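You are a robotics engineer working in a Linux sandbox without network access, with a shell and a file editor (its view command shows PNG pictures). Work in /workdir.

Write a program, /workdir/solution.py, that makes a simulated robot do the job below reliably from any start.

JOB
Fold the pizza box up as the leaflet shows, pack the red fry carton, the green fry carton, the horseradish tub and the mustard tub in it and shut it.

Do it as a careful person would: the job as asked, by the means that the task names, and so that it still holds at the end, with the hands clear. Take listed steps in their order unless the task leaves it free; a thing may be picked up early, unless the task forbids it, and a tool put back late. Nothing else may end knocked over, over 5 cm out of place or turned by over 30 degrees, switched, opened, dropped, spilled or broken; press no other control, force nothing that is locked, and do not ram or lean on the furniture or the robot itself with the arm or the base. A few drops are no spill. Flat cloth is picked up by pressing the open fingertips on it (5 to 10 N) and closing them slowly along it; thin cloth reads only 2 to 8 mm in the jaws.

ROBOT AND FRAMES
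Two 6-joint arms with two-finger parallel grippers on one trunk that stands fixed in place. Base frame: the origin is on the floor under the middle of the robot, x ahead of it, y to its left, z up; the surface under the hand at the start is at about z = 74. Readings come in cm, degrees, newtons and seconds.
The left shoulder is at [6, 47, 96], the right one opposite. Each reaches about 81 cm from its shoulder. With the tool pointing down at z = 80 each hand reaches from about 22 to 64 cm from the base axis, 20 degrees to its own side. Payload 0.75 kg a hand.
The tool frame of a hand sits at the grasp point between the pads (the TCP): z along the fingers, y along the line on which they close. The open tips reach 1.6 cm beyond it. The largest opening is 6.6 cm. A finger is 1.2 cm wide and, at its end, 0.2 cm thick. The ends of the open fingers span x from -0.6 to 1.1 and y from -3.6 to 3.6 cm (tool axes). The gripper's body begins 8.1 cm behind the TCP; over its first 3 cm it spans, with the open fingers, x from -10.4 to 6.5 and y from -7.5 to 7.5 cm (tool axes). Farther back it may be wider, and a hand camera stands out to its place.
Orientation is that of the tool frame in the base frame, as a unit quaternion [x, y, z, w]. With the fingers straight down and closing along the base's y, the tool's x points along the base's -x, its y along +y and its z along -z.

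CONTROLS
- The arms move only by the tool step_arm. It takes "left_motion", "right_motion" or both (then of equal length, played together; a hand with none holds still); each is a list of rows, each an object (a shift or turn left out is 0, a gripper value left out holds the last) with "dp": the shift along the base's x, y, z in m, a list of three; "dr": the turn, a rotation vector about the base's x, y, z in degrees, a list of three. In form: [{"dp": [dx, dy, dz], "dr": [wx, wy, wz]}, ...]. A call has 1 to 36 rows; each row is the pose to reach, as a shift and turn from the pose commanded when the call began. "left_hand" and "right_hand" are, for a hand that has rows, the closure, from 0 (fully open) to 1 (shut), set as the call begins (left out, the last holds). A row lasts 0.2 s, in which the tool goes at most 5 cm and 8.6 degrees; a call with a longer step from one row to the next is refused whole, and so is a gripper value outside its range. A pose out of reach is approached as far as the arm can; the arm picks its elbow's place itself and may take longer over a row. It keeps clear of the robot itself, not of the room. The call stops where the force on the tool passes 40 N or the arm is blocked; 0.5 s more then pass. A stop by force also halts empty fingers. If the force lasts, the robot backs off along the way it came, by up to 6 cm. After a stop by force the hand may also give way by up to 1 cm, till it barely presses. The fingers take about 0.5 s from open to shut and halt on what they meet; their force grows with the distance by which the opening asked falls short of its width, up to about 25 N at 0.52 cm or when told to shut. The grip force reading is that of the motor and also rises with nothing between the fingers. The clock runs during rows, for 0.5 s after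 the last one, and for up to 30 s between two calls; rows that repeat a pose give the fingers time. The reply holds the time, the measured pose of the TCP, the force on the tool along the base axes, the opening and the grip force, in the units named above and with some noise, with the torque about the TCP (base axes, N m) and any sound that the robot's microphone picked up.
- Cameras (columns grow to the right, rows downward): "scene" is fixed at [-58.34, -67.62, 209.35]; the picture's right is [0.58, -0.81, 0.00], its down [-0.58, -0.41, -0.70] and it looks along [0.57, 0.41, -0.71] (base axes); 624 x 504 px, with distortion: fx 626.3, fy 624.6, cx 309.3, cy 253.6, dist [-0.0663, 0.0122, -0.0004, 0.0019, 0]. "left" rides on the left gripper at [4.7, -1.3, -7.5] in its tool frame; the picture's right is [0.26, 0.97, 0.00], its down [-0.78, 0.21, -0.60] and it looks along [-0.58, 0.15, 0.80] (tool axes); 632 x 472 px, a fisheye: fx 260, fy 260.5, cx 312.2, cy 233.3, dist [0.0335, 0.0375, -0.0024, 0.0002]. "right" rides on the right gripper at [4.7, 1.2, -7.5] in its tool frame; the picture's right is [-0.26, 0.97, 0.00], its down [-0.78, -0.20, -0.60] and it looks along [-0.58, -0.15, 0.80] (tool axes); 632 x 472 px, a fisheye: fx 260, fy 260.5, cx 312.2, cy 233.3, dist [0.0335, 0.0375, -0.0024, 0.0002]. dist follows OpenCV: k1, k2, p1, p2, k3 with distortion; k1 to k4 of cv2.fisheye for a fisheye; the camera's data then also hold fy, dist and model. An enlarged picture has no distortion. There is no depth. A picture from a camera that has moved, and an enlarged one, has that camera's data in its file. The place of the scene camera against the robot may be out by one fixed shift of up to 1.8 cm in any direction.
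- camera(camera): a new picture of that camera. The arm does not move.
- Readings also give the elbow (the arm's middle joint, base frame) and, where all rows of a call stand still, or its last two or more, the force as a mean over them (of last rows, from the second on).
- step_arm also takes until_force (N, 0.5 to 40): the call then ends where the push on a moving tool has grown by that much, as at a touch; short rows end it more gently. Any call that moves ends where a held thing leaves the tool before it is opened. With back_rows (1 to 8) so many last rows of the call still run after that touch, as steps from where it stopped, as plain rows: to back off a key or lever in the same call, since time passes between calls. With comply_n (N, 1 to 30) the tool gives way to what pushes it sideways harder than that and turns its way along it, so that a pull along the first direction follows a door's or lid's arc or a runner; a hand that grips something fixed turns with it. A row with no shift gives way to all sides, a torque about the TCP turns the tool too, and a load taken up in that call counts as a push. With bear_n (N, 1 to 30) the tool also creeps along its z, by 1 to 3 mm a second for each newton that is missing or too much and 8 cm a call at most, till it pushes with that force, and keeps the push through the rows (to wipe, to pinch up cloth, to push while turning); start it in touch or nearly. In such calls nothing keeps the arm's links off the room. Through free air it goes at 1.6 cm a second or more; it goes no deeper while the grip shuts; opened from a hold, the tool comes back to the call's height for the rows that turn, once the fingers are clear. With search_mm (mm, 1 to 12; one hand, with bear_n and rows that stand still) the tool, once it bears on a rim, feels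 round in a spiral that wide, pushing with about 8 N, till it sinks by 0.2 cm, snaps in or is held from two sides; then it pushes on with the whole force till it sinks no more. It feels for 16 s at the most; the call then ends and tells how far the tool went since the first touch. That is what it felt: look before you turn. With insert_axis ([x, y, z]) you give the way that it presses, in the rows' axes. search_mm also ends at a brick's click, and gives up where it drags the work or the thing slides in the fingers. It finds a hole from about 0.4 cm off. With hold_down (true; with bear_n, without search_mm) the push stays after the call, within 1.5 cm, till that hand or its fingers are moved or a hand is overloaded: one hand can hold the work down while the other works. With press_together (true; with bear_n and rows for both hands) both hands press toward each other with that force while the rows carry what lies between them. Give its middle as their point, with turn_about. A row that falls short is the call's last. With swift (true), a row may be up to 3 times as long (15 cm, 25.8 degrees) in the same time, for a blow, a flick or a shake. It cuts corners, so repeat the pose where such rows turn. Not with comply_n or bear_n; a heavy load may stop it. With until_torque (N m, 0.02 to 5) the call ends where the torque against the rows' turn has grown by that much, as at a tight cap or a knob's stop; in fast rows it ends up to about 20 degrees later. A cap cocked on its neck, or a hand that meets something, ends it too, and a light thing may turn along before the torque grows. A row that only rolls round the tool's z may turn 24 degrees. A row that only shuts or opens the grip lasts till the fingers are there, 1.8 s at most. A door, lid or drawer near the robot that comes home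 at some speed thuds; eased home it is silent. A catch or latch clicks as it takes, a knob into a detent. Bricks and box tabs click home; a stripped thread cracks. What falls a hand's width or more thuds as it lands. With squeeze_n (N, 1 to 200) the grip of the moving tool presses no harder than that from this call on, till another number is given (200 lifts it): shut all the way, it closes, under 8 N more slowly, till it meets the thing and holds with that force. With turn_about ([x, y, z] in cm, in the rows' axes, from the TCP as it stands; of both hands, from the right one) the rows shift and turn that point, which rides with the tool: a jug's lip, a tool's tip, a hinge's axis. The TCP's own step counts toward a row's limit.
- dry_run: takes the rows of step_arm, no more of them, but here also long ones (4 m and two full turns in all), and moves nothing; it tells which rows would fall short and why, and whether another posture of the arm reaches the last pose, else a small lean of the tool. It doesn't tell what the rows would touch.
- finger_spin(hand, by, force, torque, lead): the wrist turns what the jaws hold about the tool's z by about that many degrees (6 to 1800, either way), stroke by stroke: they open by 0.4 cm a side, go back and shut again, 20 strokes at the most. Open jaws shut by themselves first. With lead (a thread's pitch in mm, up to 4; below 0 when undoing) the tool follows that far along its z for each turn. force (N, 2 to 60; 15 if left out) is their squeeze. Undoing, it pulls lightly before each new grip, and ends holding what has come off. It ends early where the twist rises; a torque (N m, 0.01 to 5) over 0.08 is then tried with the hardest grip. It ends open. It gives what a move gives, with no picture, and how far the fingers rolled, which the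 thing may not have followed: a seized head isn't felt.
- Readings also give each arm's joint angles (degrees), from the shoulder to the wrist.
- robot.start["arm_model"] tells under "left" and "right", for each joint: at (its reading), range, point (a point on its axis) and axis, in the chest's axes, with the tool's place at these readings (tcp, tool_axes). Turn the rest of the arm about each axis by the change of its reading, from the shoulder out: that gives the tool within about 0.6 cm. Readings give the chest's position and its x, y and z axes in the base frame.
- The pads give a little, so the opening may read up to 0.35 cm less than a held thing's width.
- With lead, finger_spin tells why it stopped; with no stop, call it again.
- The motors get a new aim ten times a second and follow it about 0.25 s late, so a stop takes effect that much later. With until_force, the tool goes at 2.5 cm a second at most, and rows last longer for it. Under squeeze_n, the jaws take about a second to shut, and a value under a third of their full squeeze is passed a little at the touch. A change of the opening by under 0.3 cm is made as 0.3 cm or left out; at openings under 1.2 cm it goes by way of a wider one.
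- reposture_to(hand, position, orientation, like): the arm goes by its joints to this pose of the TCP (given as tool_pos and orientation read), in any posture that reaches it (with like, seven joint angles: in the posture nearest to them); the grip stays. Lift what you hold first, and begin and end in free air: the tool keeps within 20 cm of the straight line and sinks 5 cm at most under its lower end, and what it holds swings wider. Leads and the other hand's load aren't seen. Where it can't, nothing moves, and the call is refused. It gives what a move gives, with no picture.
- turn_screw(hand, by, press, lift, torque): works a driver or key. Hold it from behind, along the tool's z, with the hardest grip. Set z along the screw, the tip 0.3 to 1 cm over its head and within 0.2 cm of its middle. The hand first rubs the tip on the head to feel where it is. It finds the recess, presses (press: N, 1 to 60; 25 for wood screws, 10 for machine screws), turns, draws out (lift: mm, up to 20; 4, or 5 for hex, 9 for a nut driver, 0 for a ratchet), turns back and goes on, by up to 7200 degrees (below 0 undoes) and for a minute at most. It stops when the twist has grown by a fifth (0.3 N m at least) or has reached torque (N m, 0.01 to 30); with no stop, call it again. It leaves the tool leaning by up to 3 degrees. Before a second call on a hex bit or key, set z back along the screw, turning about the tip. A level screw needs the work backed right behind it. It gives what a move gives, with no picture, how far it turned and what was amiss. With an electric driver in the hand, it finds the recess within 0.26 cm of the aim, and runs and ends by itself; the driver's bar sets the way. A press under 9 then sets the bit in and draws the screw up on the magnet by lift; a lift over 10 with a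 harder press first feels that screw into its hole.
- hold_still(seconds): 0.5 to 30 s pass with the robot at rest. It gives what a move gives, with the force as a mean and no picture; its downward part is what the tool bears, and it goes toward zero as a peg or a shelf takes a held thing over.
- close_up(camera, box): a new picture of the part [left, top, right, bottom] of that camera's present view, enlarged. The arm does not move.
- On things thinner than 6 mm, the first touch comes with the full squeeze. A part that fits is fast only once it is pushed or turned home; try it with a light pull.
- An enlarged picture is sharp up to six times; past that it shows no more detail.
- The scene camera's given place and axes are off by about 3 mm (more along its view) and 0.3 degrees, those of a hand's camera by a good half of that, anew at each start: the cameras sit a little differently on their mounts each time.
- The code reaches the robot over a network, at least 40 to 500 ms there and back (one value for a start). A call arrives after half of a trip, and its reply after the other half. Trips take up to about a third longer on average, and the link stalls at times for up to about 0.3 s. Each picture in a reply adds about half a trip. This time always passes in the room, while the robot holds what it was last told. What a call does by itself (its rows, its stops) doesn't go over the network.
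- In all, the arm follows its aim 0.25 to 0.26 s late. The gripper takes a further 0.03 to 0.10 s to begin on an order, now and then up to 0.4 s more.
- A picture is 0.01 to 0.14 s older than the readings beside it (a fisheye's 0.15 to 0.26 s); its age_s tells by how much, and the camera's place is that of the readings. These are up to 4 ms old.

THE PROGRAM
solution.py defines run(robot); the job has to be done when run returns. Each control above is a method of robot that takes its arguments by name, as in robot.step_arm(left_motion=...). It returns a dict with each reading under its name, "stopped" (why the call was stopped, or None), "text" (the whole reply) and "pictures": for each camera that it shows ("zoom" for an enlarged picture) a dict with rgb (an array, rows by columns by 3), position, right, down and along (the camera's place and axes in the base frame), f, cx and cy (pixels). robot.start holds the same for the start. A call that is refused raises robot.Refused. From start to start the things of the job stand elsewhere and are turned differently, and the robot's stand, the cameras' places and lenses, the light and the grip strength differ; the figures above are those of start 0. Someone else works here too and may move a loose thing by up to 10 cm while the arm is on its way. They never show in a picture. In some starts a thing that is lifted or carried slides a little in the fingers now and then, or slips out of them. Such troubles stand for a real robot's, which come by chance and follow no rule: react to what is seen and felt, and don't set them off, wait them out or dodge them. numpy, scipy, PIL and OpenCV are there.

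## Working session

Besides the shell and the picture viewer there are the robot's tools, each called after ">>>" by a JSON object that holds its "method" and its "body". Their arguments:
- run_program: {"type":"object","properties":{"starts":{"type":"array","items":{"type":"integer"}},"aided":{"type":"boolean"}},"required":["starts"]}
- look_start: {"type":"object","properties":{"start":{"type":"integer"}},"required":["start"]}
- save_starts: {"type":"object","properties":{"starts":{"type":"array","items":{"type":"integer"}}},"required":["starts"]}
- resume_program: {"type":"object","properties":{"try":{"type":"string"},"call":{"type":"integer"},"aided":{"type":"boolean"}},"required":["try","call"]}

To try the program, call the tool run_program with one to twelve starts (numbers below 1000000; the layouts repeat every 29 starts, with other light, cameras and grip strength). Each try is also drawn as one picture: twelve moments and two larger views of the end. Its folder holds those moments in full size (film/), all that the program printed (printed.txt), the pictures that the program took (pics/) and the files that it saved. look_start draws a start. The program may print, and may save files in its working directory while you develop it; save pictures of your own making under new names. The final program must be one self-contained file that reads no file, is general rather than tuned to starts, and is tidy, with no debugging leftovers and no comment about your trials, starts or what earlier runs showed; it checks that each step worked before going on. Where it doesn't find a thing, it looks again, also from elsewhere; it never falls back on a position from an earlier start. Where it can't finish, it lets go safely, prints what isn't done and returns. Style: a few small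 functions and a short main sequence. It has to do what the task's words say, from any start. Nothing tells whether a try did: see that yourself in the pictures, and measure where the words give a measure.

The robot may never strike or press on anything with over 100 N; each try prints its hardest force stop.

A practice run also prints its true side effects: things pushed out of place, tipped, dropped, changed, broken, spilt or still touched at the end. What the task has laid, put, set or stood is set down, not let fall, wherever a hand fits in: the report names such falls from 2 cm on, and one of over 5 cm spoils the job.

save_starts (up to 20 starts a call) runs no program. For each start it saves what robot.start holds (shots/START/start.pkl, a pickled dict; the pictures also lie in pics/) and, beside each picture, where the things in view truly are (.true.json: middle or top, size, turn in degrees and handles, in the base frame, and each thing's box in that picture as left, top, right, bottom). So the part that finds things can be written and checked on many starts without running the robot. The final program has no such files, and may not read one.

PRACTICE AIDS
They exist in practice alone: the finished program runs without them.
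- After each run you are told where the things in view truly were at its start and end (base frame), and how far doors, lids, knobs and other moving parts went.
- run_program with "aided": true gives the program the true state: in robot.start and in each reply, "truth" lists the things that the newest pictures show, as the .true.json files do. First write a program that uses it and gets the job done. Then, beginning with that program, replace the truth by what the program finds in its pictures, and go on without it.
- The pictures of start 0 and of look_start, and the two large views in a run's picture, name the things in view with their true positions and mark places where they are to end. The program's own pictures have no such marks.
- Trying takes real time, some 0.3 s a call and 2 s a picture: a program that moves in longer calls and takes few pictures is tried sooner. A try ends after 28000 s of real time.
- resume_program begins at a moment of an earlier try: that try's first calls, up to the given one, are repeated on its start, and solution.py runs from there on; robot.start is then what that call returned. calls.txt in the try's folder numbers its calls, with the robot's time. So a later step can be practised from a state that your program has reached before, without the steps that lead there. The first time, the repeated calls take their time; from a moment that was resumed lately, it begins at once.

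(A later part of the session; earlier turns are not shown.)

```bash
cd /workdir/s; cat c_box.py e_move.py
```

```text
# ---------------------------------------------------------------- the box
# Its frame: the middle of the floor, y towards the lid, the front at -y; a side s is +1 or -1 along x.

def both(half):
    return half + [(-x, y) for x, y in half[::-1]]


CARD, WALL = 0.28, 5.32
PANELS = {  # name: (parent, a point of the crease, the way from the crease into the panel, outline lying flat)
    'floor': (None, None, None, both([(9.15, -9.65), (9.15, 9.65)])),
    'front': ('floor', (0, -9.65), -Y, both([(9.25, -9.65), (9.25, -14.96)])),
    'top': ('front', (0, -14.96), -Y, both([(9.1, -14.96), (8.92, -15.64)])),
    'inner': ('top', (0, -15.64), -Y, both([(8.9, -15.64), (8.6, -20.85)])),
    'back': ('floor', (0, 9.65), Y, both([(9.15, 9.65), (9.15, 14.96)])),
    'lid': ('back', (0, 14.96), Y, both([(8.8, 14.96), (8.8, 33.26)])),
    'flap': ('lid', (0, 33.26), Y, both([(8.24, 33.26), (7.06, 37.77)]))}
for _s in (1, -1):
    PANELS['side', _s] = ('floor', (9.15 * _s, 0), X * _s, [(x * _s, y) for x, y in [(9.15, -9.4), (14.47, -9.4), (14.47, 9.4), (9.15, 9.4)]])
    PANELS['wing', _s] = ('lid', (8.7 * _s, 24), X * _s, [(x * _s, y) for x, y in [
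        (8.7, 15.35), (10.05, 16.1), (11.25, 17.15), (12.27, 18.65), (13.22, 20.55), (13.22, 30.88), (8.7, 32.66)]])
    for _name, _e in (('front ear', -1), ('back ear', 1)):
        PANELS[_name, _s] = (('side', _s), (9.15 * _s, 9.32 * _e), Y * _e, [(x * _s, y * _e) for x, y in [
            (9.5, 9.32), (14.28, 9.32), (14.28, 13.3), (13.3, 15.35), (9.5, 15.35)]])


def filled(outline, height=0.0, step=1.0):
    """Points that cover a flat outline."""
    outline = np.array(outline, np.float32)
    grid = product(*[np.linspace(lo, hi, int((hi - lo) / step) + 2) for lo, hi in zip(outline.min(0), outline.max(0))])
    return np.array([(x, y, height) for x, y in grid if cv2.pointPolygonTest(outline, (float(x), float(y)), True) > -0.3])


def sides(outline):
    """The corners of a convex outline, the way to the next corner and the outward direction between them."""
    corners = np.c_[outline, [CARD / 2] * len(outline)]
    ways = np.roll(corners, -1, 0) - corners
    outward = np.cross(ways, Z) / np.linalg.norm(ways, axis=1)[:, None]
    return corners, ways, outward * np.sign(outward[0] @ (corners[0] - corners.mean(0)))


def flat_crease(name):
    _, point, out, _ = PANELS[name]
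    return pose((*point, CARD / 2), np.array([out, np.cross(Z, out), Z]).T)


def standing(x, y, yaw, height=0.0):
    return pose((x, y, TABLE + height), turn(Z * yaw))


SHEETS = {name: filled(panel[3], CARD / 2) for name, panel in PANELS.items()}
SIDES = [sides(panel[3]) for panel in PANELS.values()]
RIM_PANEL, RIM_POINT, RIM_OUT = map(np.array, zip(*[
    (k, corner + share * way, out) for k, panel in enumerate(SIDES) for corner, way, out in zip(*panel)
    for share in np.linspace(0, 1, int(np.linalg.norm(way) / 0.7) + 1, endpoint=False)[1:]]))
CREASES = {name: flat_crease(name) for name in PANELS if name != 'floor'}


class Box:
    """Where the box stands and how far each crease is folded; frames carry the panels there from the flat blank."""

    def __init__(self, place, angles=()):
        self.place = np.array(place, float)
        self.angles = {**dict.fromkeys(CREASES, 0.0), **dict(angles)}
        self.floor = standing(*self.place)
        self.frames = {'floor': self.floor}
        for name, C in CREASES.items():
            parent, angle = self.frames[PANELS[name][0]], self.angles[name]
            self.frames[name] = parent @ C @ pose(axes=turn(-Y * angle)) @ inv(C) if angle else parent

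    def bent(self, angles):
        return Box(self.place, {**self.angles, **angles})

    def crease(self, name, along=0.0):
        return self.frames[PANELS[name][0]] @ CREASES[name] @ pose(Y * along)

    def points(self):
        return np.concatenate([carry(self.frames[name], sheet) for name, sheet in SHEETS.items()])

    def rim(self):
        """Points along the edges of all panels, with the outward direction and the panel's normal at each."""
        frames = np.array(list(self.frames.values()))[RIM_PANEL, :3]
        turned = [np.einsum('nij,nj->ni', frames[..., :3], vectors) for vectors in (RIM_POINT, RIM_OUT)]
        return turned[0] + frames[..., 3], turned[1], frames[..., 2]

    def depth(self, origin, points):
        """Where the rays from origin through the points first meet the card, as shares of the way to them."""
        nearest = np.full(len(points), np.inf)
        for T, (corners, _, outward) in zip(self.frames.values(), SIDES):
            start, ways = carry(inv(T), origin), (points - origin) @ T[:3, :3]
            share = (CARD / 2 - start[2]) / (ways[:, 2] + 1e-12)
            inside = ((start + share[:, None] * ways) @ outward.T < (corners * outward).sum(1) + 0.12).all(1) & (share > 0)
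            nearest[inside] = np.minimum(nearest, share)[inside]
        return nearest


# ---------------------------------------------------------------- the things to pack
# Their frame: the middle of the underside, x along the length.

Kind = namedtuple('Kind', 'outline width height turns score')
CARTON = Kind(both([(5.9, -2.7), (5.9, 2.7)]), 5.4, 2.4, (0, 180), 0.42)
FRIES = np.array(both([(5.3, -2.35), (5.3, 2.35)]))
TUB = Kind([tuple(arc(2.55, angle)[::2]) for angle in range(0, 360, 20)], 5.1, 2.7, range(0, 360, 30), 0.42)
KINDS = {'red fry carton': CARTON, 'green fry carton': CARTON, 'horseradish tub': TUB, 'mustard tub': TUB}
TOPS = {name: filled(kind.outline, kind.height) for name, kind in KINDS.items()}
# ---------------------------------------------------------------- choosing postures and getting there

PLATFORM = np.array([(17.5, y, z) for y in range(-56, 57, 3) for z in (79, 83)] + [(8, 0, z) for z in range(84, 140, 3)], float)


def clutter(rig, skip=None):
    return np.concatenate([rig.fixed] + [carry(T, TOPS[name]) for name, T in rig.items.items() if name != skip])


def around(rig, skip=None):
    return np.r_[rig.box.points() if rig.box else np.zeros((0, 3)), clutter(rig, skip)]


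def room(rig, arm, q, things, width=None, first=0, alone=False):
    """The least distance of the arm's spheres, from the given one on, to table, things and the other arm."""
    own = arm.spheres(q, width)
    part = own[first:]
    least = min((part[:, 2] - part[:, 3]).min() - TABLE, (cdist(part[:, :3], np.r_[things, PLATFORM]) - part[:, 3:]).min())
    if alone:
        return least
    other = rig.other(arm).spheres()
    return min(least, (cdist(own[:, :3], other[:, :3]) - own[:, 3:] - other[:, 3]).min() - 1)


def trial(arm, poses):
    """The joint readings at a row of poses, or None where the arm cannot follow it with ease."""
    readings = [arm.solve(poses[0], margin=5)]
    for A, B in zip(poses, poses[1:]):
        q, d = readings[-1], gap(A, B)
        n = 1 + int(np.linalg.norm(d[3:]) / 9)
        for k in range(1, n + 1):
            if q is not None:
                last, q = q, arm.solve(nudge(A, d * k / n), q, 5)
                if q is not None and np.abs(q - last).max() > 45:
                    return None
        readings.append(q)
    return None if readings[-1] is None else np.array(readings)


def choose(rig, arms, options, poses, things, cost=lambda *option: 0, alone=False):
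    """The arm and option whose poses are in reach, with room around the hand, and at the least cost."""
    found = []
    for arm, option in product(arms, options):
        readings = trial(arm, poses(*option))
        if readings is not None:
            stretch = max(0, 50 - readings[:, 2].min()) / 10 + max(0, 25 - np.abs(readings[:, 4]).min()) / 5 \
                + max(0, np.abs(readings[:, 5]).max() - 145) / 8
            found.append((cost(*option) + stretch + np.abs(readings[0] - arm.goal).max() / 200, arm, option, readings))
    best = None
    for price, arm, option, readings in sorted(found, key=lambda entry: entry[0]):
        if best is None or price < best[0]:
            least = min(room(rig, arm, q, things, OPEN, FINGERS, alone) for q in readings)
            price += 3 * max(0, 2 - least)
            if least > 0 and (best is None or price < best[0]):
                best = price, arm, option
    if best is None:
        raise Failed('no posture reaches the work')
    return best[1:]


def joint_path(arm, stops):
    path = []
    for a, b in zip(stops, stops[1:]):
        marks = [arm.tool(a + (b - a) * share) for share in np.linspace(0, 1, 7)]
        steps = np.array([gap(A, B) for A, B in zip(marks, marks[1:])])
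        n = int(np.ceil(6 * max(np.linalg.norm(steps[:, :3], axis=1).max() / 3.5, np.linalg.norm(steps[:, 3:], axis=1).max() / 7.2, 0.01)))
        path += [a + (b - a) * k / n for k in range(1, n + 1)]
    return path


def travel(rig, arm, T, grip=None):
    """Goes through free air to T, lifting or drawing in on the way as far as is needed."""
    if arm.adrift:
        rig.resume(arm)
    here, there = arm.tool(arm.goal), arm.solve(T)
    if there is None:
        raise Failed(f'the {arm.name} arm cannot reach {T[:3, 3].round()}')
    width, things = max(arm.width, grip or 0), around(rig)
    wanted = min(2.5, room(rig, arm, arm.goal, things, width), room(rig, arm, there, things, width)) - 0.3
    best = None
    for up, over, inward in sorted(product((0, 4, 9, 16), (0, 4, 9, 16), (0, 10, 20)), key=sum):
        stops = [arm.solve(shifted(A, Z * lift + inward * unit((arm.shoulder - A[:3, 3]) * (1, 1, 0))), near)
                 for A, lift, near in ((here, up, arm.goal), (T, over, there))]
        if all(q is not None for q in stops):
            path = joint_path(arm, [arm.goal, *stops, there])
            least = min(room(rig, arm, q, things, width) for q in path)
            if best is None or least > best[0]:
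                best = least, path
            if least > wanted:
                break
    if best is None or best[0] < min(0, wanted):
        raise Failed(f'the {arm.name} arm has no free way')
    if not rig.play({arm: [(q, np.zeros(3)) for q in best[1]]}, {arm: grip} if width == grip else {}):
        raise Failed(f'the {arm.name} arm was stopped on its way')
    if grip is not None and grip < width:
        rig.move(arm, [T], grip=grip)


def approach(rig, arm, hover, grip, look=None):
    """Goes to a pose over the work, looks at the work from there and corrects the pose."""
    for _ in range(4):
        travel(rig, arm, hover(), grip)
        look() if look else observe(rig, eyes=[arm])
        if np.linalg.norm(gap(arm.tool(arm.goal), hover())[:3]) < 1:
            return rig.settle(arm, hover())
    raise Failed('the work does not stay in its place')


def lift_off(rig, *arms):
    rig.play({arm: arm.plan([shifted(arm.tool(), height * Z) for height in (0.3, 3)]) for arm in arms})


def park(rig, arm, ahead=27, aside=38):
    travel(rig, arm, pose((ahead, -aside * arm.sign, TABLE + 22), np.diag([-1.0, 1, -1])), OPEN)
```

```bash
cd /workdir/s; cat f_fold.py
```

```text
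# ---------------------------------------------------------------- holding and sliding

def release(rig):
    if rig.held:
        lift_off(rig, rig.held[0])
        rig.held = None


def hold(rig, arm, spot, away, press, coming=({},), bearings=range(0, 360, 15)):
    """Presses the box down at a spot, the hand as far towards away (box axes) as can be and clear of the coming folds."""
    release(rig)

    def at(bearing, lean, flip, height=0.0):
        return rig.box.floor @ leaning(np.add(spot, height * Z), bearing, lean, flip)

    def cost(bearing, lean, flip):
        return lean / 15 - (carry(inv(rig.box.floor) @ at(bearing, lean, flip), PALM[:, :3]) @ away - PALM[:, 3]).min() / 2

    things = np.concatenate([clutter(rig)] + [rig.box.bent(angles).points() for angles in coming])
    _, option = choose(rig, [arm], list(product(bearings, (15, 25, 35, 45, 55), SIGNS)), lambda *o: [at(*o), at(*o, 7)], things, cost, alone=True)
    say('hold', option)
    travel(rig, arm, at(*option, 2.1), OPEN)
    rig.settle(arm, at(*option, 2.1))
    rig.move(arm, [at(*option, 0.5), (at(*option), -Z * press)], speed=1)
    rig.held = arm, spot, away, press, coming, bearings


def steady(rig):
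    """A stop of either arm takes the push off the holding hand; this puts it back."""
    if rig.held and not rig.held[0].push.any():
        hold(rig, *rig.held)


def slide(rig, spots, where, goal, width, press, look=None):
    """Slides a thing over the table to the frame goal, each of the given arms pressing on one of its spots."""
    def at(spot, bearing, lean, flip, share=0.0, height=0.0):
        return nudge(where(), gap(where(), goal) * share) @ leaning(spot + height * Z, bearing, lean, flip)

    def way(option):
        pull = at(*option, 1)[:3, 3] - at(*option)[:3, 3]
        pull = 0.4 * press * pull / max(1, np.linalg.norm(pull)) - press * Z
        return [at(*option, 0, 1.3), at(*option, 0, 0.5)] + [(at(*option), -press * Z * k / 3) for k in (1, 2, 3)] + [
            (at(*option, share), pull) for share in np.linspace(0, 1, count)]

    chosen, first = {}, where()
    for arm in spots:
        options = product(spots[arm], range(0, 360, 20), (0, 15, 30) if width == OPEN else (20, 30, 40, 50), SIGNS)
        _, chosen[arm] = choose(rig, [arm], list(options), lambda *o: [at(*o, 0, 3), at(*o), at(*o, 1), at(*o, 1, 3)], rig.fixed,
                                lambda spot, bearing, lean, flip: lean / 10 + np.linalg.norm(spot - spots[arm][0]) / 8, alone=True)
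        say('slide', arm.name, chosen[arm])
        approach(rig, arm, lambda: at(*chosen[arm], 0, 2.1), width, look)
        if np.linalg.norm(gap(first, where())[:3]) > 1.5:
            return False
    count = 3 + int(max(np.linalg.norm(gap(at(*option), at(*option, 1))[:3]) for option in chosen.values()))
    rig.play({arm: arm.plan(way(option), 9, 20) for arm, option in chosen.items()}, rest=2)
    lift_off(rig, *chosen)
    return True


def drag(rig, front, place, slack):
    """Brings the box to a place; while the lid lies flat, a second hand on it turns the box as well."""
    release(rig)
    spots = {front: [y * Y + 0.4 * Z for y in ((0, 4, -4) if rig.box.angles['front'] > 10 else (-4, 2, -12, -18))]}
    if rig.box.angles['back'] < 10:
        spots[rig.other(front)] = [y * Y + 0.4 * Z for y in (27, 30, 22)]
    for _ in range(4):
        goal = standing(*place[:2], place[2] if len(spots) > 1 else rig.box.place[2])
        off = gap(rig.box.floor, goal)
        if np.linalg.norm(off[:3]) < slack and abs(off[5]) < 2.5 * slack:
            return
        park(rig, rig.other(front))
        if slide(rig, spots, lambda: rig.box.floor, goal, OPEN, 8):
            rig.box = Box((*place[:2], rig.box.place[2] + off[5]), rig.box.angles)
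            observe(rig, eyes=list(spots))
            tell(rig, 'dragged')
    raise Failed('the box does not slide')


# ---------------------------------------------------------------- folding

def prying(H, inset, flip, tilt, level, width=OPEN, height=CARD / 2):
    return astride(H, np.array([-inset, 0, height]), level, -width / 2, flip, tilt)


def pry(rig, arm, name, length, inset, along, flip, tilt):
    """Lifts a flat panel: one fingertip bears on the card behind its crease, the other takes the edge, and the hand rocks back."""
    for level in (88, 88, 87.3, 88.7) * 2:
        def at(*more):
            return prying(rig.box.crease(name, along), inset, flip, tilt, *more)

        def rocking(rise, width, press):
            return at(level + rise, width), along_axes(rig.box.crease(name), (-3, 0, -press))

        approach(rig, arm, lambda: at(level, OPEN, 1.5), OPEN)
        held = rig.move(arm, [at(level, OPEN, 0.5), (at(level), -19 * Z)], speed=1)
        held = held and rig.move(arm, [rocking(0, length + inset - 0.15, 19)], grip=length - 1.2, squeeze_n=11, rest=6)
        tell(rig, 'taken', arm.width)
        for rises in ((1, 2, 4, 6, 8, 10, 12, 15, 18, 21), range(24, 43, 3)):
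            press = 18 if rises[0] == 1 or np.linalg.norm(arm.force) < 27 else 11
            held = held and rig.move(arm, [rocking(rise, arm.width, press) for rise in rises]) and arm.width > length - 1.0
        if held:
            rig.move(arm, [rocking(rise, arm.width, 7) for rise in (38, 33, 28)])
            rig.move(arm, [at(level + 24, OPEN, 0.6), at(level, OPEN, 0.7), at(level, OPEN, 3)], grip=OPEN, squeeze_n=200)
        else:
            rig.move(arm, [shifted(arm.tool(), 3 * Z)], grip=OPEN, squeeze_n=200)
        steady(rig)
        observe(rig, {name: 23 * held}, [arm])
        tell(rig, 'pried', held)
        if rig.box.frames[name if name != 'top' else 'inner'][2, 2] < np.cos(np.radians(12)):
            return
    raise Failed('a panel would not come off the table')


def raise_side(rig, arm, name):
    """Pries a side wall off the table and pushes it so far over that it springs back to upright."""
    inset, s = 6 - WALL, name[1]
    hold(rig, rig.other(arm), (-2.2 * s, 5.5, 0.4), Y, 15, [{('side', 1): 90, ('side', -1): 90}])

    def at(along, flip, tilt, tip):
        return astride(rig.box.crease(name, along), tip, np.interp(tip[2], (0, 3), (88.5, 90)), OPEN / 2, flip, tilt)

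    def poses(along, flip, tilt):
        return [prying(rig.box.crease(name, along), inset, flip, tilt, level) for level in (130, 88.5)] + [at(along, flip, tilt, arc(WALL, a)) for a in (90, 150)]

    def pushing(angle):
        tip = arc(WALL, angle) - (0.06, 0, 1.3 - angle / 200) if angle < 90 else arc(WALL - 0.8, angle) + arc(CARD / 2, angle - 90)
        across = np.interp(angle, (20, 90, 130), (2, 4, 6))
        inward = 1 + across * np.tan(np.radians(60 - angle)) if angle < 60 else 0
        return at(*option, tip), along_axes(rig.box.crease(name), arc(across, angle + 90) - arc(inward, angle))

    _, option = choose(rig, [arm], list(product((-3 * s, -5 * s, -7 * s), SIGNS, range(-25, 26, 5))), poses, around(rig),
                       lambda along, flip, tilt: abs(tilt) / 5 + abs(along) / 2)
    say('panel', name, option)
    if rig.box.angles[name] < 12:
        pry(rig, arm, name, WALL, inset, *option)
    travel(rig, arm, at(*option, np.array([WALL + 0.4, 0, 2.8])), OPEN)
    rig.settle(arm, at(*option, np.array([WALL + 0.4, 0, 2.8])))
    rig.move(arm, [at(*option, np.array([WALL + 0.3, 0, 0.4]))], speed=1)
    if rig.move(arm, [pushing(angle) for angle in np.linspace(19, 150, 20)], speed=1, rest=1):
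        rig.insist(arm, -Z)
        tell(rig, 'top', arm.force.round(), arm.push)
        rig.wait(15)
    rig.move(arm, [at(*option, arc(WALL - 0.7, angle)) for angle in np.linspace(130, 75, 5)] + [at(*option, np.array([1.5, 0, 7]))], speed=1.5)
    return observe(rig, {name: 86}, [arm]).angles[name] > 65


def fold_ear(rig, arm, name):
    """Takes a front ear from above and turns it so far that it springs back square to its wall."""
    side = PANELS[name][0]
    end = np.sign(rig.box.bent({side: 90}).crease(name)[2, 1])

    def at(flip, angle, box=None):
        H = (box or rig.box.bent({side: 90})).crease(name, 3.2 * end)
        return slanting(H, arc(3.4, angle), angle, 0, end, flip)

    def over():
        return pose(at(flip, rig.box.angles[name], rig.box)[:3, 3], at(flip, 20)[:3, :3])

    _, (flip,) = choose(rig, [arm], [(1,), (-1,)], lambda flip: [at(flip, a) for a in (20, 60, 100, 157)], around(rig))
    approach(rig, arm, lambda: shifted(over(), 3 * Z), 4.5)
    rig.move(arm, [over(), at(flip, 20)], speed=1.5)
    rig.move(arm, [at(flip, 20)], grip=0, squeeze_n=10, rest=5)
    rig.move(arm, [at(flip, a) for a in np.linspace(20, 157, 24)[1:]], spin=6.5, rest=6)
    rig.wait(5)
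    rig.move(arm, [at(flip, a) for a in np.linspace(157, 90, 12)[1:]], spin=6.5)
    rig.move(arm, [shifted(at(flip, 90), up * Z) for up in (0, 0, 0, 4)], grip=2.5, squeeze_n=200)
    return observe(rig, {name: 88}, [arm]).angles[name] > 60


def rolled(front, fold, radius=3.5):
    """A point on the inner wall's outer face and the way to push it, in the front crease's frame, for a fold of up to 180 over the wall's top."""
    box = Box((0, 0, 0), {'front': front, 'top': min(fold, 90), 'inner': max(0, fold - 90)})
    tip = arc(radius, box.angles['inner']) + arc(CARD / 2, box.angles['inner'] - 90)
    return carry(inv(box.crease('front')) @ box.crease('inner'), tip), arc(1, front + fold + 90)


def raise_front(rig, arm, name):
    """Pries the front's end off the table, gets under it and pushes the wall up and its top over."""
    hold(rig, rig.other(arm), (0, 5.5, 0.4), Y, 15)
    way = [(np.array([11.9, 0, 3]), 0 * Z, 85), (np.array([11.6, 0, 0.6]), 0 * Z, 65), (np.array([9.9, 0, 0.6]), 0 * Z, 58)]
    way += [(*rolled(front, 22, np.interp(front, (20, 70), (3.5, 2))), max(58, front)) for front in np.linspace(20, 90, 8)]
    way += [(*rolled(90, fold, 2), 90) for fold in np.linspace(22, 95, 6)[1:]]

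    def poses(flip, tilt):
        return [astride(rig.box.crease(name), tip, elevation, OPEN / 2, flip, tilt) for tip, _, elevation in way]

    _, option = choose(rig, [arm], list(product(SIGNS, range(-20, 21, 10))), lambda *o: poses(*o)[::2], around(rig), lambda flip, tilt: abs(tilt) / 10)
    say('sweep', option)
    if rig.box.frames['inner'][2, 2] > np.cos(np.radians(12)):
        pry(rig, arm, 'top', 5.89, 0.2, 0, *option)
    first, *path = poses(*option)
    travel(rig, arm, first, OPEN)
    rig.settle(arm, first)
    pushes = [along_axes(rig.box.crease(name), (2 if k < 10 else 8) * push) for k, (_, push, _) in enumerate(way[1:])]
    rig.move(arm, list(zip(path, pushes)), speed=1.2, rest=6)
    tell(rig, 'sweep', arm.force.round())
    rig.move(arm, path[:9:-1] + [shifted(path[10], 3 * Z)], speed=1.5)
    return observe(rig, {name: 50, 'top': 45}, [arm]).angles[name] > 30


def roll_front(rig, arm, name):
    """Folds the inner wall down between the fingers, squeezes the double wall and draws it down till the tabs click."""
    def at(flip, tip, width, push=0):
        return astride(rig.box.crease('front'), np.array(tip, float), 90, -width / 2, flip), -push * Z

    _, (flip,) = choose(rig, [arm], [(1,), (-1,)], lambda flip: [at(flip, tip, OPEN)[0] for tip in ((5, 0, 8), (-4, 0, 6), (-4, 0, 1))], clutter(rig))
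    approach(rig, arm, lambda: at(flip, rolled(50, 50)[0] + 3 * X, OPEN)[0], OPEN)
    rig.move(arm, [at(flip, rolled(angle, angle)[0], OPEN, 3 * (angle > 70)) for angle in np.linspace(50, 90, 6)], speed=1.5)
    rig.move(arm, [at(flip, rolled(90, 90)[0], 4.4, 3)], grip=4.4, speed=0.5)
    rig.move(arm, [at(flip, (-3.9, 0, 3), 4.4, 5)], speed=0.7)
    rig.move(arm, [at(flip, (-1.6, 0, 0.6), 2, 8), at(flip, (-0.8, 0, 0.8), 1, 3)], speed=0.6, grip=0, squeeze_n=14, rest=2)
    tell(rig, 'closed', arm.width, arm.force.round())
    rig.clicks = 0
    for squeeze in (9, 13, 17):
        for push in (0, -5, 5, -5, 0):
            rig.move(arm, [at(flip, (-arm.width, 0, 1), arm.width + 0.15, push)], grip=0, squeeze_n=200, rest=2)
            tell(rig, 'squeezed', arm.width, arm.force.round())
            if arm.width < 0.95:
                break
        for push in range(16, 45, 7):
            if not rig.clicks and arm.force[2] < 28 and arm.tool()[2, 3] > TABLE + 2:
                rig.move(arm, [at(flip, (-0.85, 0, 0.5), 1, push)], grip=0, squeeze_n=squeeze, rest=1)
                tell(rig, 'pushed', push, arm.width, arm.force.round())
        rig.move(arm, [at(flip, (-0.85, 0, 0.5), 1)])
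        if rig.clicks:
            break
        rig.move(arm, [at(flip, (-1.2, 0, 1.2), 1.7)], grip=1.7, squeeze_n=200, rest=1)
    T = at(flip, (-0.85, 0, 0.8), 1)[0]
    rig.move(arm, [T, T, T, shifted(T, 6 * Z)], grip=4 if rig.clicks else OPEN, squeeze_n=200)
    if rig.clicks:
        locked = {'front': 89.5, 'top': 81.5, 'inner': 98, **{(part, s): 90 for part in ('side', 'front ear') for s in SIGNS}}
        rig.box = rig.box.bent(locked)
    observe(rig, {} if rig.clicks else {'front': 60, 'top': 55, 'inner': 55}, [arm])
    return rig.clicks > 0


def push_ear(rig, arm, name):
    """Pushes a back ear round with the shut fingers, far enough that it stays square to its wall."""
    start = rig.box.angles[name] - 18

    def at(bearing, lean, flip, angle):
        H = rig.box.crease(name, 4.3 * np.sign(rig.box.crease(name)[2, 1]))
        T, normal = leaning(carry(H, arc(4, angle)), bearing, lean, flip), along_axes(H, arc(1, angle + 90))
        thickness = CARD / 2 + np.abs(normal @ T[:3, :3]) @ (0.6, 0.35, 0.7)
        return shifted(T, 0.8 * T[:3, 2] - thickness * normal), 2 * normal * (angle > start)

    _, option = choose(rig, [arm], list(product(range(0, 360, 30), (0, 10, 20, 30, 40, 50), SIGNS)), lambda *o: [at(*o, a)[0] for a in (start, 60, 157)],
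                       around(rig), lambda bearing, lean, flip: lean / 12)
    say('ear', option)
    approach(rig, arm, lambda: shifted(at(*option, start)[0], 2.5 * Z), 0)
    rig.move(arm, [at(*option, a) for a in np.linspace(start, 157, 16)], speed=1.2, rest=20)
    tell(rig, 'ear top')
    rig.move(arm, [at(*option, a)[0] for a in (135, 112, 90, 70)] + [shifted(at(*option, 70)[0], 3 * Z)], speed=1.5)
    return observe(rig, {name: 94}, [arm]).angles[name] > 65


def raise_lid(rig, arm, name):
    """Pries the flap off the table, gets under the lid and pushes the back wall up."""
    way = [(np.array([28.9, 0, 3]), 85), (np.array([28.6, 0, 0.5]), 65), (np.array([26.0, 0, 0.5]), 50)]
    way += [(arc(25.7, angle), 50) for angle in (*np.linspace(5, 104, 12), 90, 75, 60)] + [(arc(30, 52), 50)]

    def poses(flip, tilt):
        return [astride(rig.box.crease(name), tip, elevation, OPEN / 2, flip, tilt) for tip, elevation in way]

    if rig.box.frames['flap'][2, 2] > np.cos(np.radians(12)):
        _, option = choose(rig, [arm], list(product((0, -3, 3), SIGNS, range(-20, 21, 10))),
                           lambda along, *o: [prying(rig.box.crease('flap', along), 1.3, *o, level) for level in (130, 88.5)],
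                           around(rig), lambda along, flip, tilt: abs(along) / 2 + abs(tilt) / 10)
        say('lid pry', option)
        pry(rig, arm, 'flap', 4.51, 1.3, *option)
    _, option = choose(rig, [arm], list(product(SIGNS, range(-40, 41, 10))), lambda *o: poses(*o)[::2], clutter(rig), lambda flip, tilt: abs(tilt) / 10)
    say('lid sweep', option)
    first, *path = poses(*option)
    travel(rig, arm, first, OPEN)
    rig.settle(arm, first)
    rig.move(arm, path[:14], speed=1.5)
    rig.wait(10)
    rig.move(arm, path[14:])
    return observe(rig, {name: 34, 'lid': -1, 'flap': 23}, [arm]).frames['lid'][2, 2] < np.cos(np.radians(18))


def bend(rig, arm, name, alongs, end, tilts, top):
    """Takes a panel that stands free by its faces and rolls it round its crease."""
    start = rig.box.angles[name]

    def at(flip, tilt, along, angle, out=0.0):
        return slanting(rig.box.crease(name), arc(3 - tilt / 150, angle, along), angle, tilt, end, flip, 0, out)

    _, option = choose(rig, [arm], list(product(SIGNS, tilts, alongs)), lambda *o: [at(*o, start, 4)] + [at(*o, a) for a in np.linspace(start, top, 4)],
                       clutter(rig), lambda flip, tilt, along: abs(tilt - tilts[0]) / 10 + abs(along - alongs[0]) / 3)
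    say('bend', name, option)
    approach(rig, arm, lambda: at(*option, start, 4), OPEN)
    rig.move(arm, [at(*option, start)], speed=1.5)
    rig.move(arm, [at(*option, start)], grip=0, squeeze_n=200, rest=2)
    tell(rig, 'pinched', arm.width)
    rig.move(arm, [at(*option, a) for a in np.linspace(start, top, 20)[1:]], spin=7, rest=15)
    tell(rig, 'rolled', arm.width, arm.force.round())
    rig.move(arm, [at(*option, a) for a in np.linspace(top, 75, 8)[1:]], spin=7)
    rig.move(arm, [at(*option, 75, out) for out in (0, 0, 0, 4.5)], grip=2.5)


def crimp(rig, arm, name):
    """Bites a bent wing flat against the lid, so that it stays square when it is let go."""
    def at(flip, tilt, angle, width, inset, lift=2.0, out=0.0):
        return slanting(rig.box.crease(name, 4.4 * name[1]), np.array([-inset, 0, lift]), angle, -tilt, name[1], flip, width / 2, out)

    _, option = choose(rig, [arm], list(product(SIGNS, (35, 25, 15, 5, 0))), lambda *o: [at(*o, 138, 4.9, 1, -1.5, 6), at(*o, 138, 4.9, 1), at(*o, 165, 1, 4.5)],
                       clutter(rig), lambda flip, tilt: -tilt / 10)
    say('crimp', name, option)
    approach(rig, arm, lambda: at(*option, 138, 5.2, 0.9, -1.8, 6), 5.2)
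    rig.move(arm, [at(*option, 138, 5.2, 0.9, -1.8)], speed=1.5)
    peek(rig, arm)
    rig.move(arm, [at(*option, 138, 5.2, 1.0)], speed=1.5)
    peek(rig, arm)
    for angle, width, inset in ((146, 4.7, 1.7), (154, 4.2, 3), (160, 3.8, 4.6)):
        rig.move(arm, [at(*option, angle, width, inset)], grip=width, rest=1)
        peek(rig, arm)
    rig.move(arm, [at(*option, 168, 1, 4.2)], grip=0, speed=0.4, rest=15)
    tell(rig, 'shut', arm.width, arm.force.round())
    rig.move(arm, [at(*option, 160, OPEN, 2.5, -0.8, out) for out in (0, 0, 6)], grip=OPEN, speed=1.5)


def fold_wing(rig, arm, name):
    if rig.box.angles[name] < 50:
        bend(rig, arm, name, (4.6 * name[1],), name[1], (20, 10, 30, 0), 128)
        steady(rig)
        observe(rig, {name: 70, 'flap': 0}, [arm])
        tell(rig, 'bent')
    if rig.box.angles[name] >= 50:
        crimp(rig, arm, name)
        observe(rig, {name: 98}, [arm])
    return rig.box.angles[name] > 85


def fold_flap(rig, arm, name):
    """The flap is left springy: pressing on the front wall, it is what keeps the box shut."""
    bend(rig, arm, name, (0, -2 * arm.sign, -4 * arm.sign), -arm.sign, (70, 80, 75, 65, 60, 90), 116)
    return observe(rig, {name: 63}, [arm]).angles[name] > 45


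def lower_lid(rig, arm):
    """Pushes the lid over with one finger while the other comes to back the box; gives the poses that go on to shut it."""
    rest = rig.box.angles['back'], rig.box.angles['lid']

    def pushing(back, lid, radius, off=0.3, width=OPEN):
        tip = arc(5.31, back) + arc(radius, back + lid) + arc(off, back + lid - 90)
        return tip, max(25, np.degrees(np.arcsin(np.clip(-tip[0] / OPEN, 0, 1)))), -width / 2

    def poses(flip, tilt):
        return [astride(rig.box.crease('back'), *stop, flip, tilt) for stop in way]

    way = [pushing(*rest, 20, 5, 0), pushing(*rest, 16.5, 2.5, 0)]
    way += [pushing(back, rest[1], 16.5, 0.8, 0) for back in np.linspace(rest[0], 84, 6)] + [pushing(90, 3, 12), pushing(90, 12, 5.9)]
    way += [pushing(90, lid, 5.9) for lid in (25, 35, 45, 55, 72, 83, 89, 94)]
    _, option = choose(rig, [arm], list(product(SIGNS, range(-40, 41, 10))), poses, clutter(rig), lambda flip, tilt: abs(tilt) / 10)
    say('shut', option)
    approach(rig, arm, lambda: poses(*option)[0], 0)
    path = poses(*option)
    rig.move(arm, path[1:8], speed=1.2)
    rig.move(arm, path[8:-3], speed=1.2, grip=OPEN, rest=1)
    return path[-3:]


def shut(rig, arm, name):
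    """Lowers the lid with one hand while the other tucks the flap in behind the front wall."""
    helper = rig.other(arm)
    hold(rig, helper, (0, -9.75, 5.6), 0 * Y, 10, [{'back': 90, name: angle, 'flap': 99} for angle in (45, 60, 75, 90)], [270])
    lower, deeper, home = lower_lid(rig, arm)
    rig.held = None
    rig.move(helper, [shifted(helper.tool(), along_axes(rig.box.floor, shift)) for shift in ((0, 0, 0.6), (0, -6, 2))])
    box = observe(rig, {'back': 90, name: 67}, [helper])
    tell(rig, 'let go')
    hinge = np.array([-19.3, 0, 5.31])
    touch = carry(inv(box.crease('front')) @ box.crease('flap'), arc(3.7, box.angles['flap']))
    slope = np.degrees(np.arctan2(*(touch - hinge)[::-2])) - 0.5
    stops = [touch + (2, 0, 0.7), touch + (0.5, 0, 0.2)]
    stops += [hinge + arc(*polar) for polar in ((17, slope), (17, 4), (17.1, 1.2), (17.9, 2.2), (20, 4), (25, 9))]

    def tucking(flip, tilt):
        return [astride(box.crease('front'), tip, 25, 0, flip, tilt) for tip in stops]

    _, option = choose(rig, [helper], list(product(SIGNS, range(-40, 41, 10))), tucking, clutter(rig), lambda flip, tilt: abs(tilt) / 10)
    say('tuck', option)
    first, *tuck = tucking(*option)
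    travel(rig, helper, first, 0)
    rig.settle(helper, first)
    rig.move(helper, tuck[:2], speed=0.5, rest=2)
    rig.play({helper: helper.plan(tuck[2:4], 0.5), arm: arm.plan([lower], 0.15)}, rest=2)
    rig.play({helper: helper.plan(tuck[4:5], 0.2), arm: arm.plan([(deeper, -3 * Z)], 0.2)}, rest=2)
    rig.move(helper, tuck[5:], speed=1)
    rig.move(arm, [(home, -8 * Z)], speed=0.4, rest=25)
    rig.move(arm, [shifted(home, along_axes(box.floor, shift)) for shift in ((0, 0.3, 0.5), (0, 8, 16))])
    box = observe(rig, {'back': 88, name: 93, 'flap': 86}, [helper])
    return box.angles['back'] + box.angles[name] > 176
```

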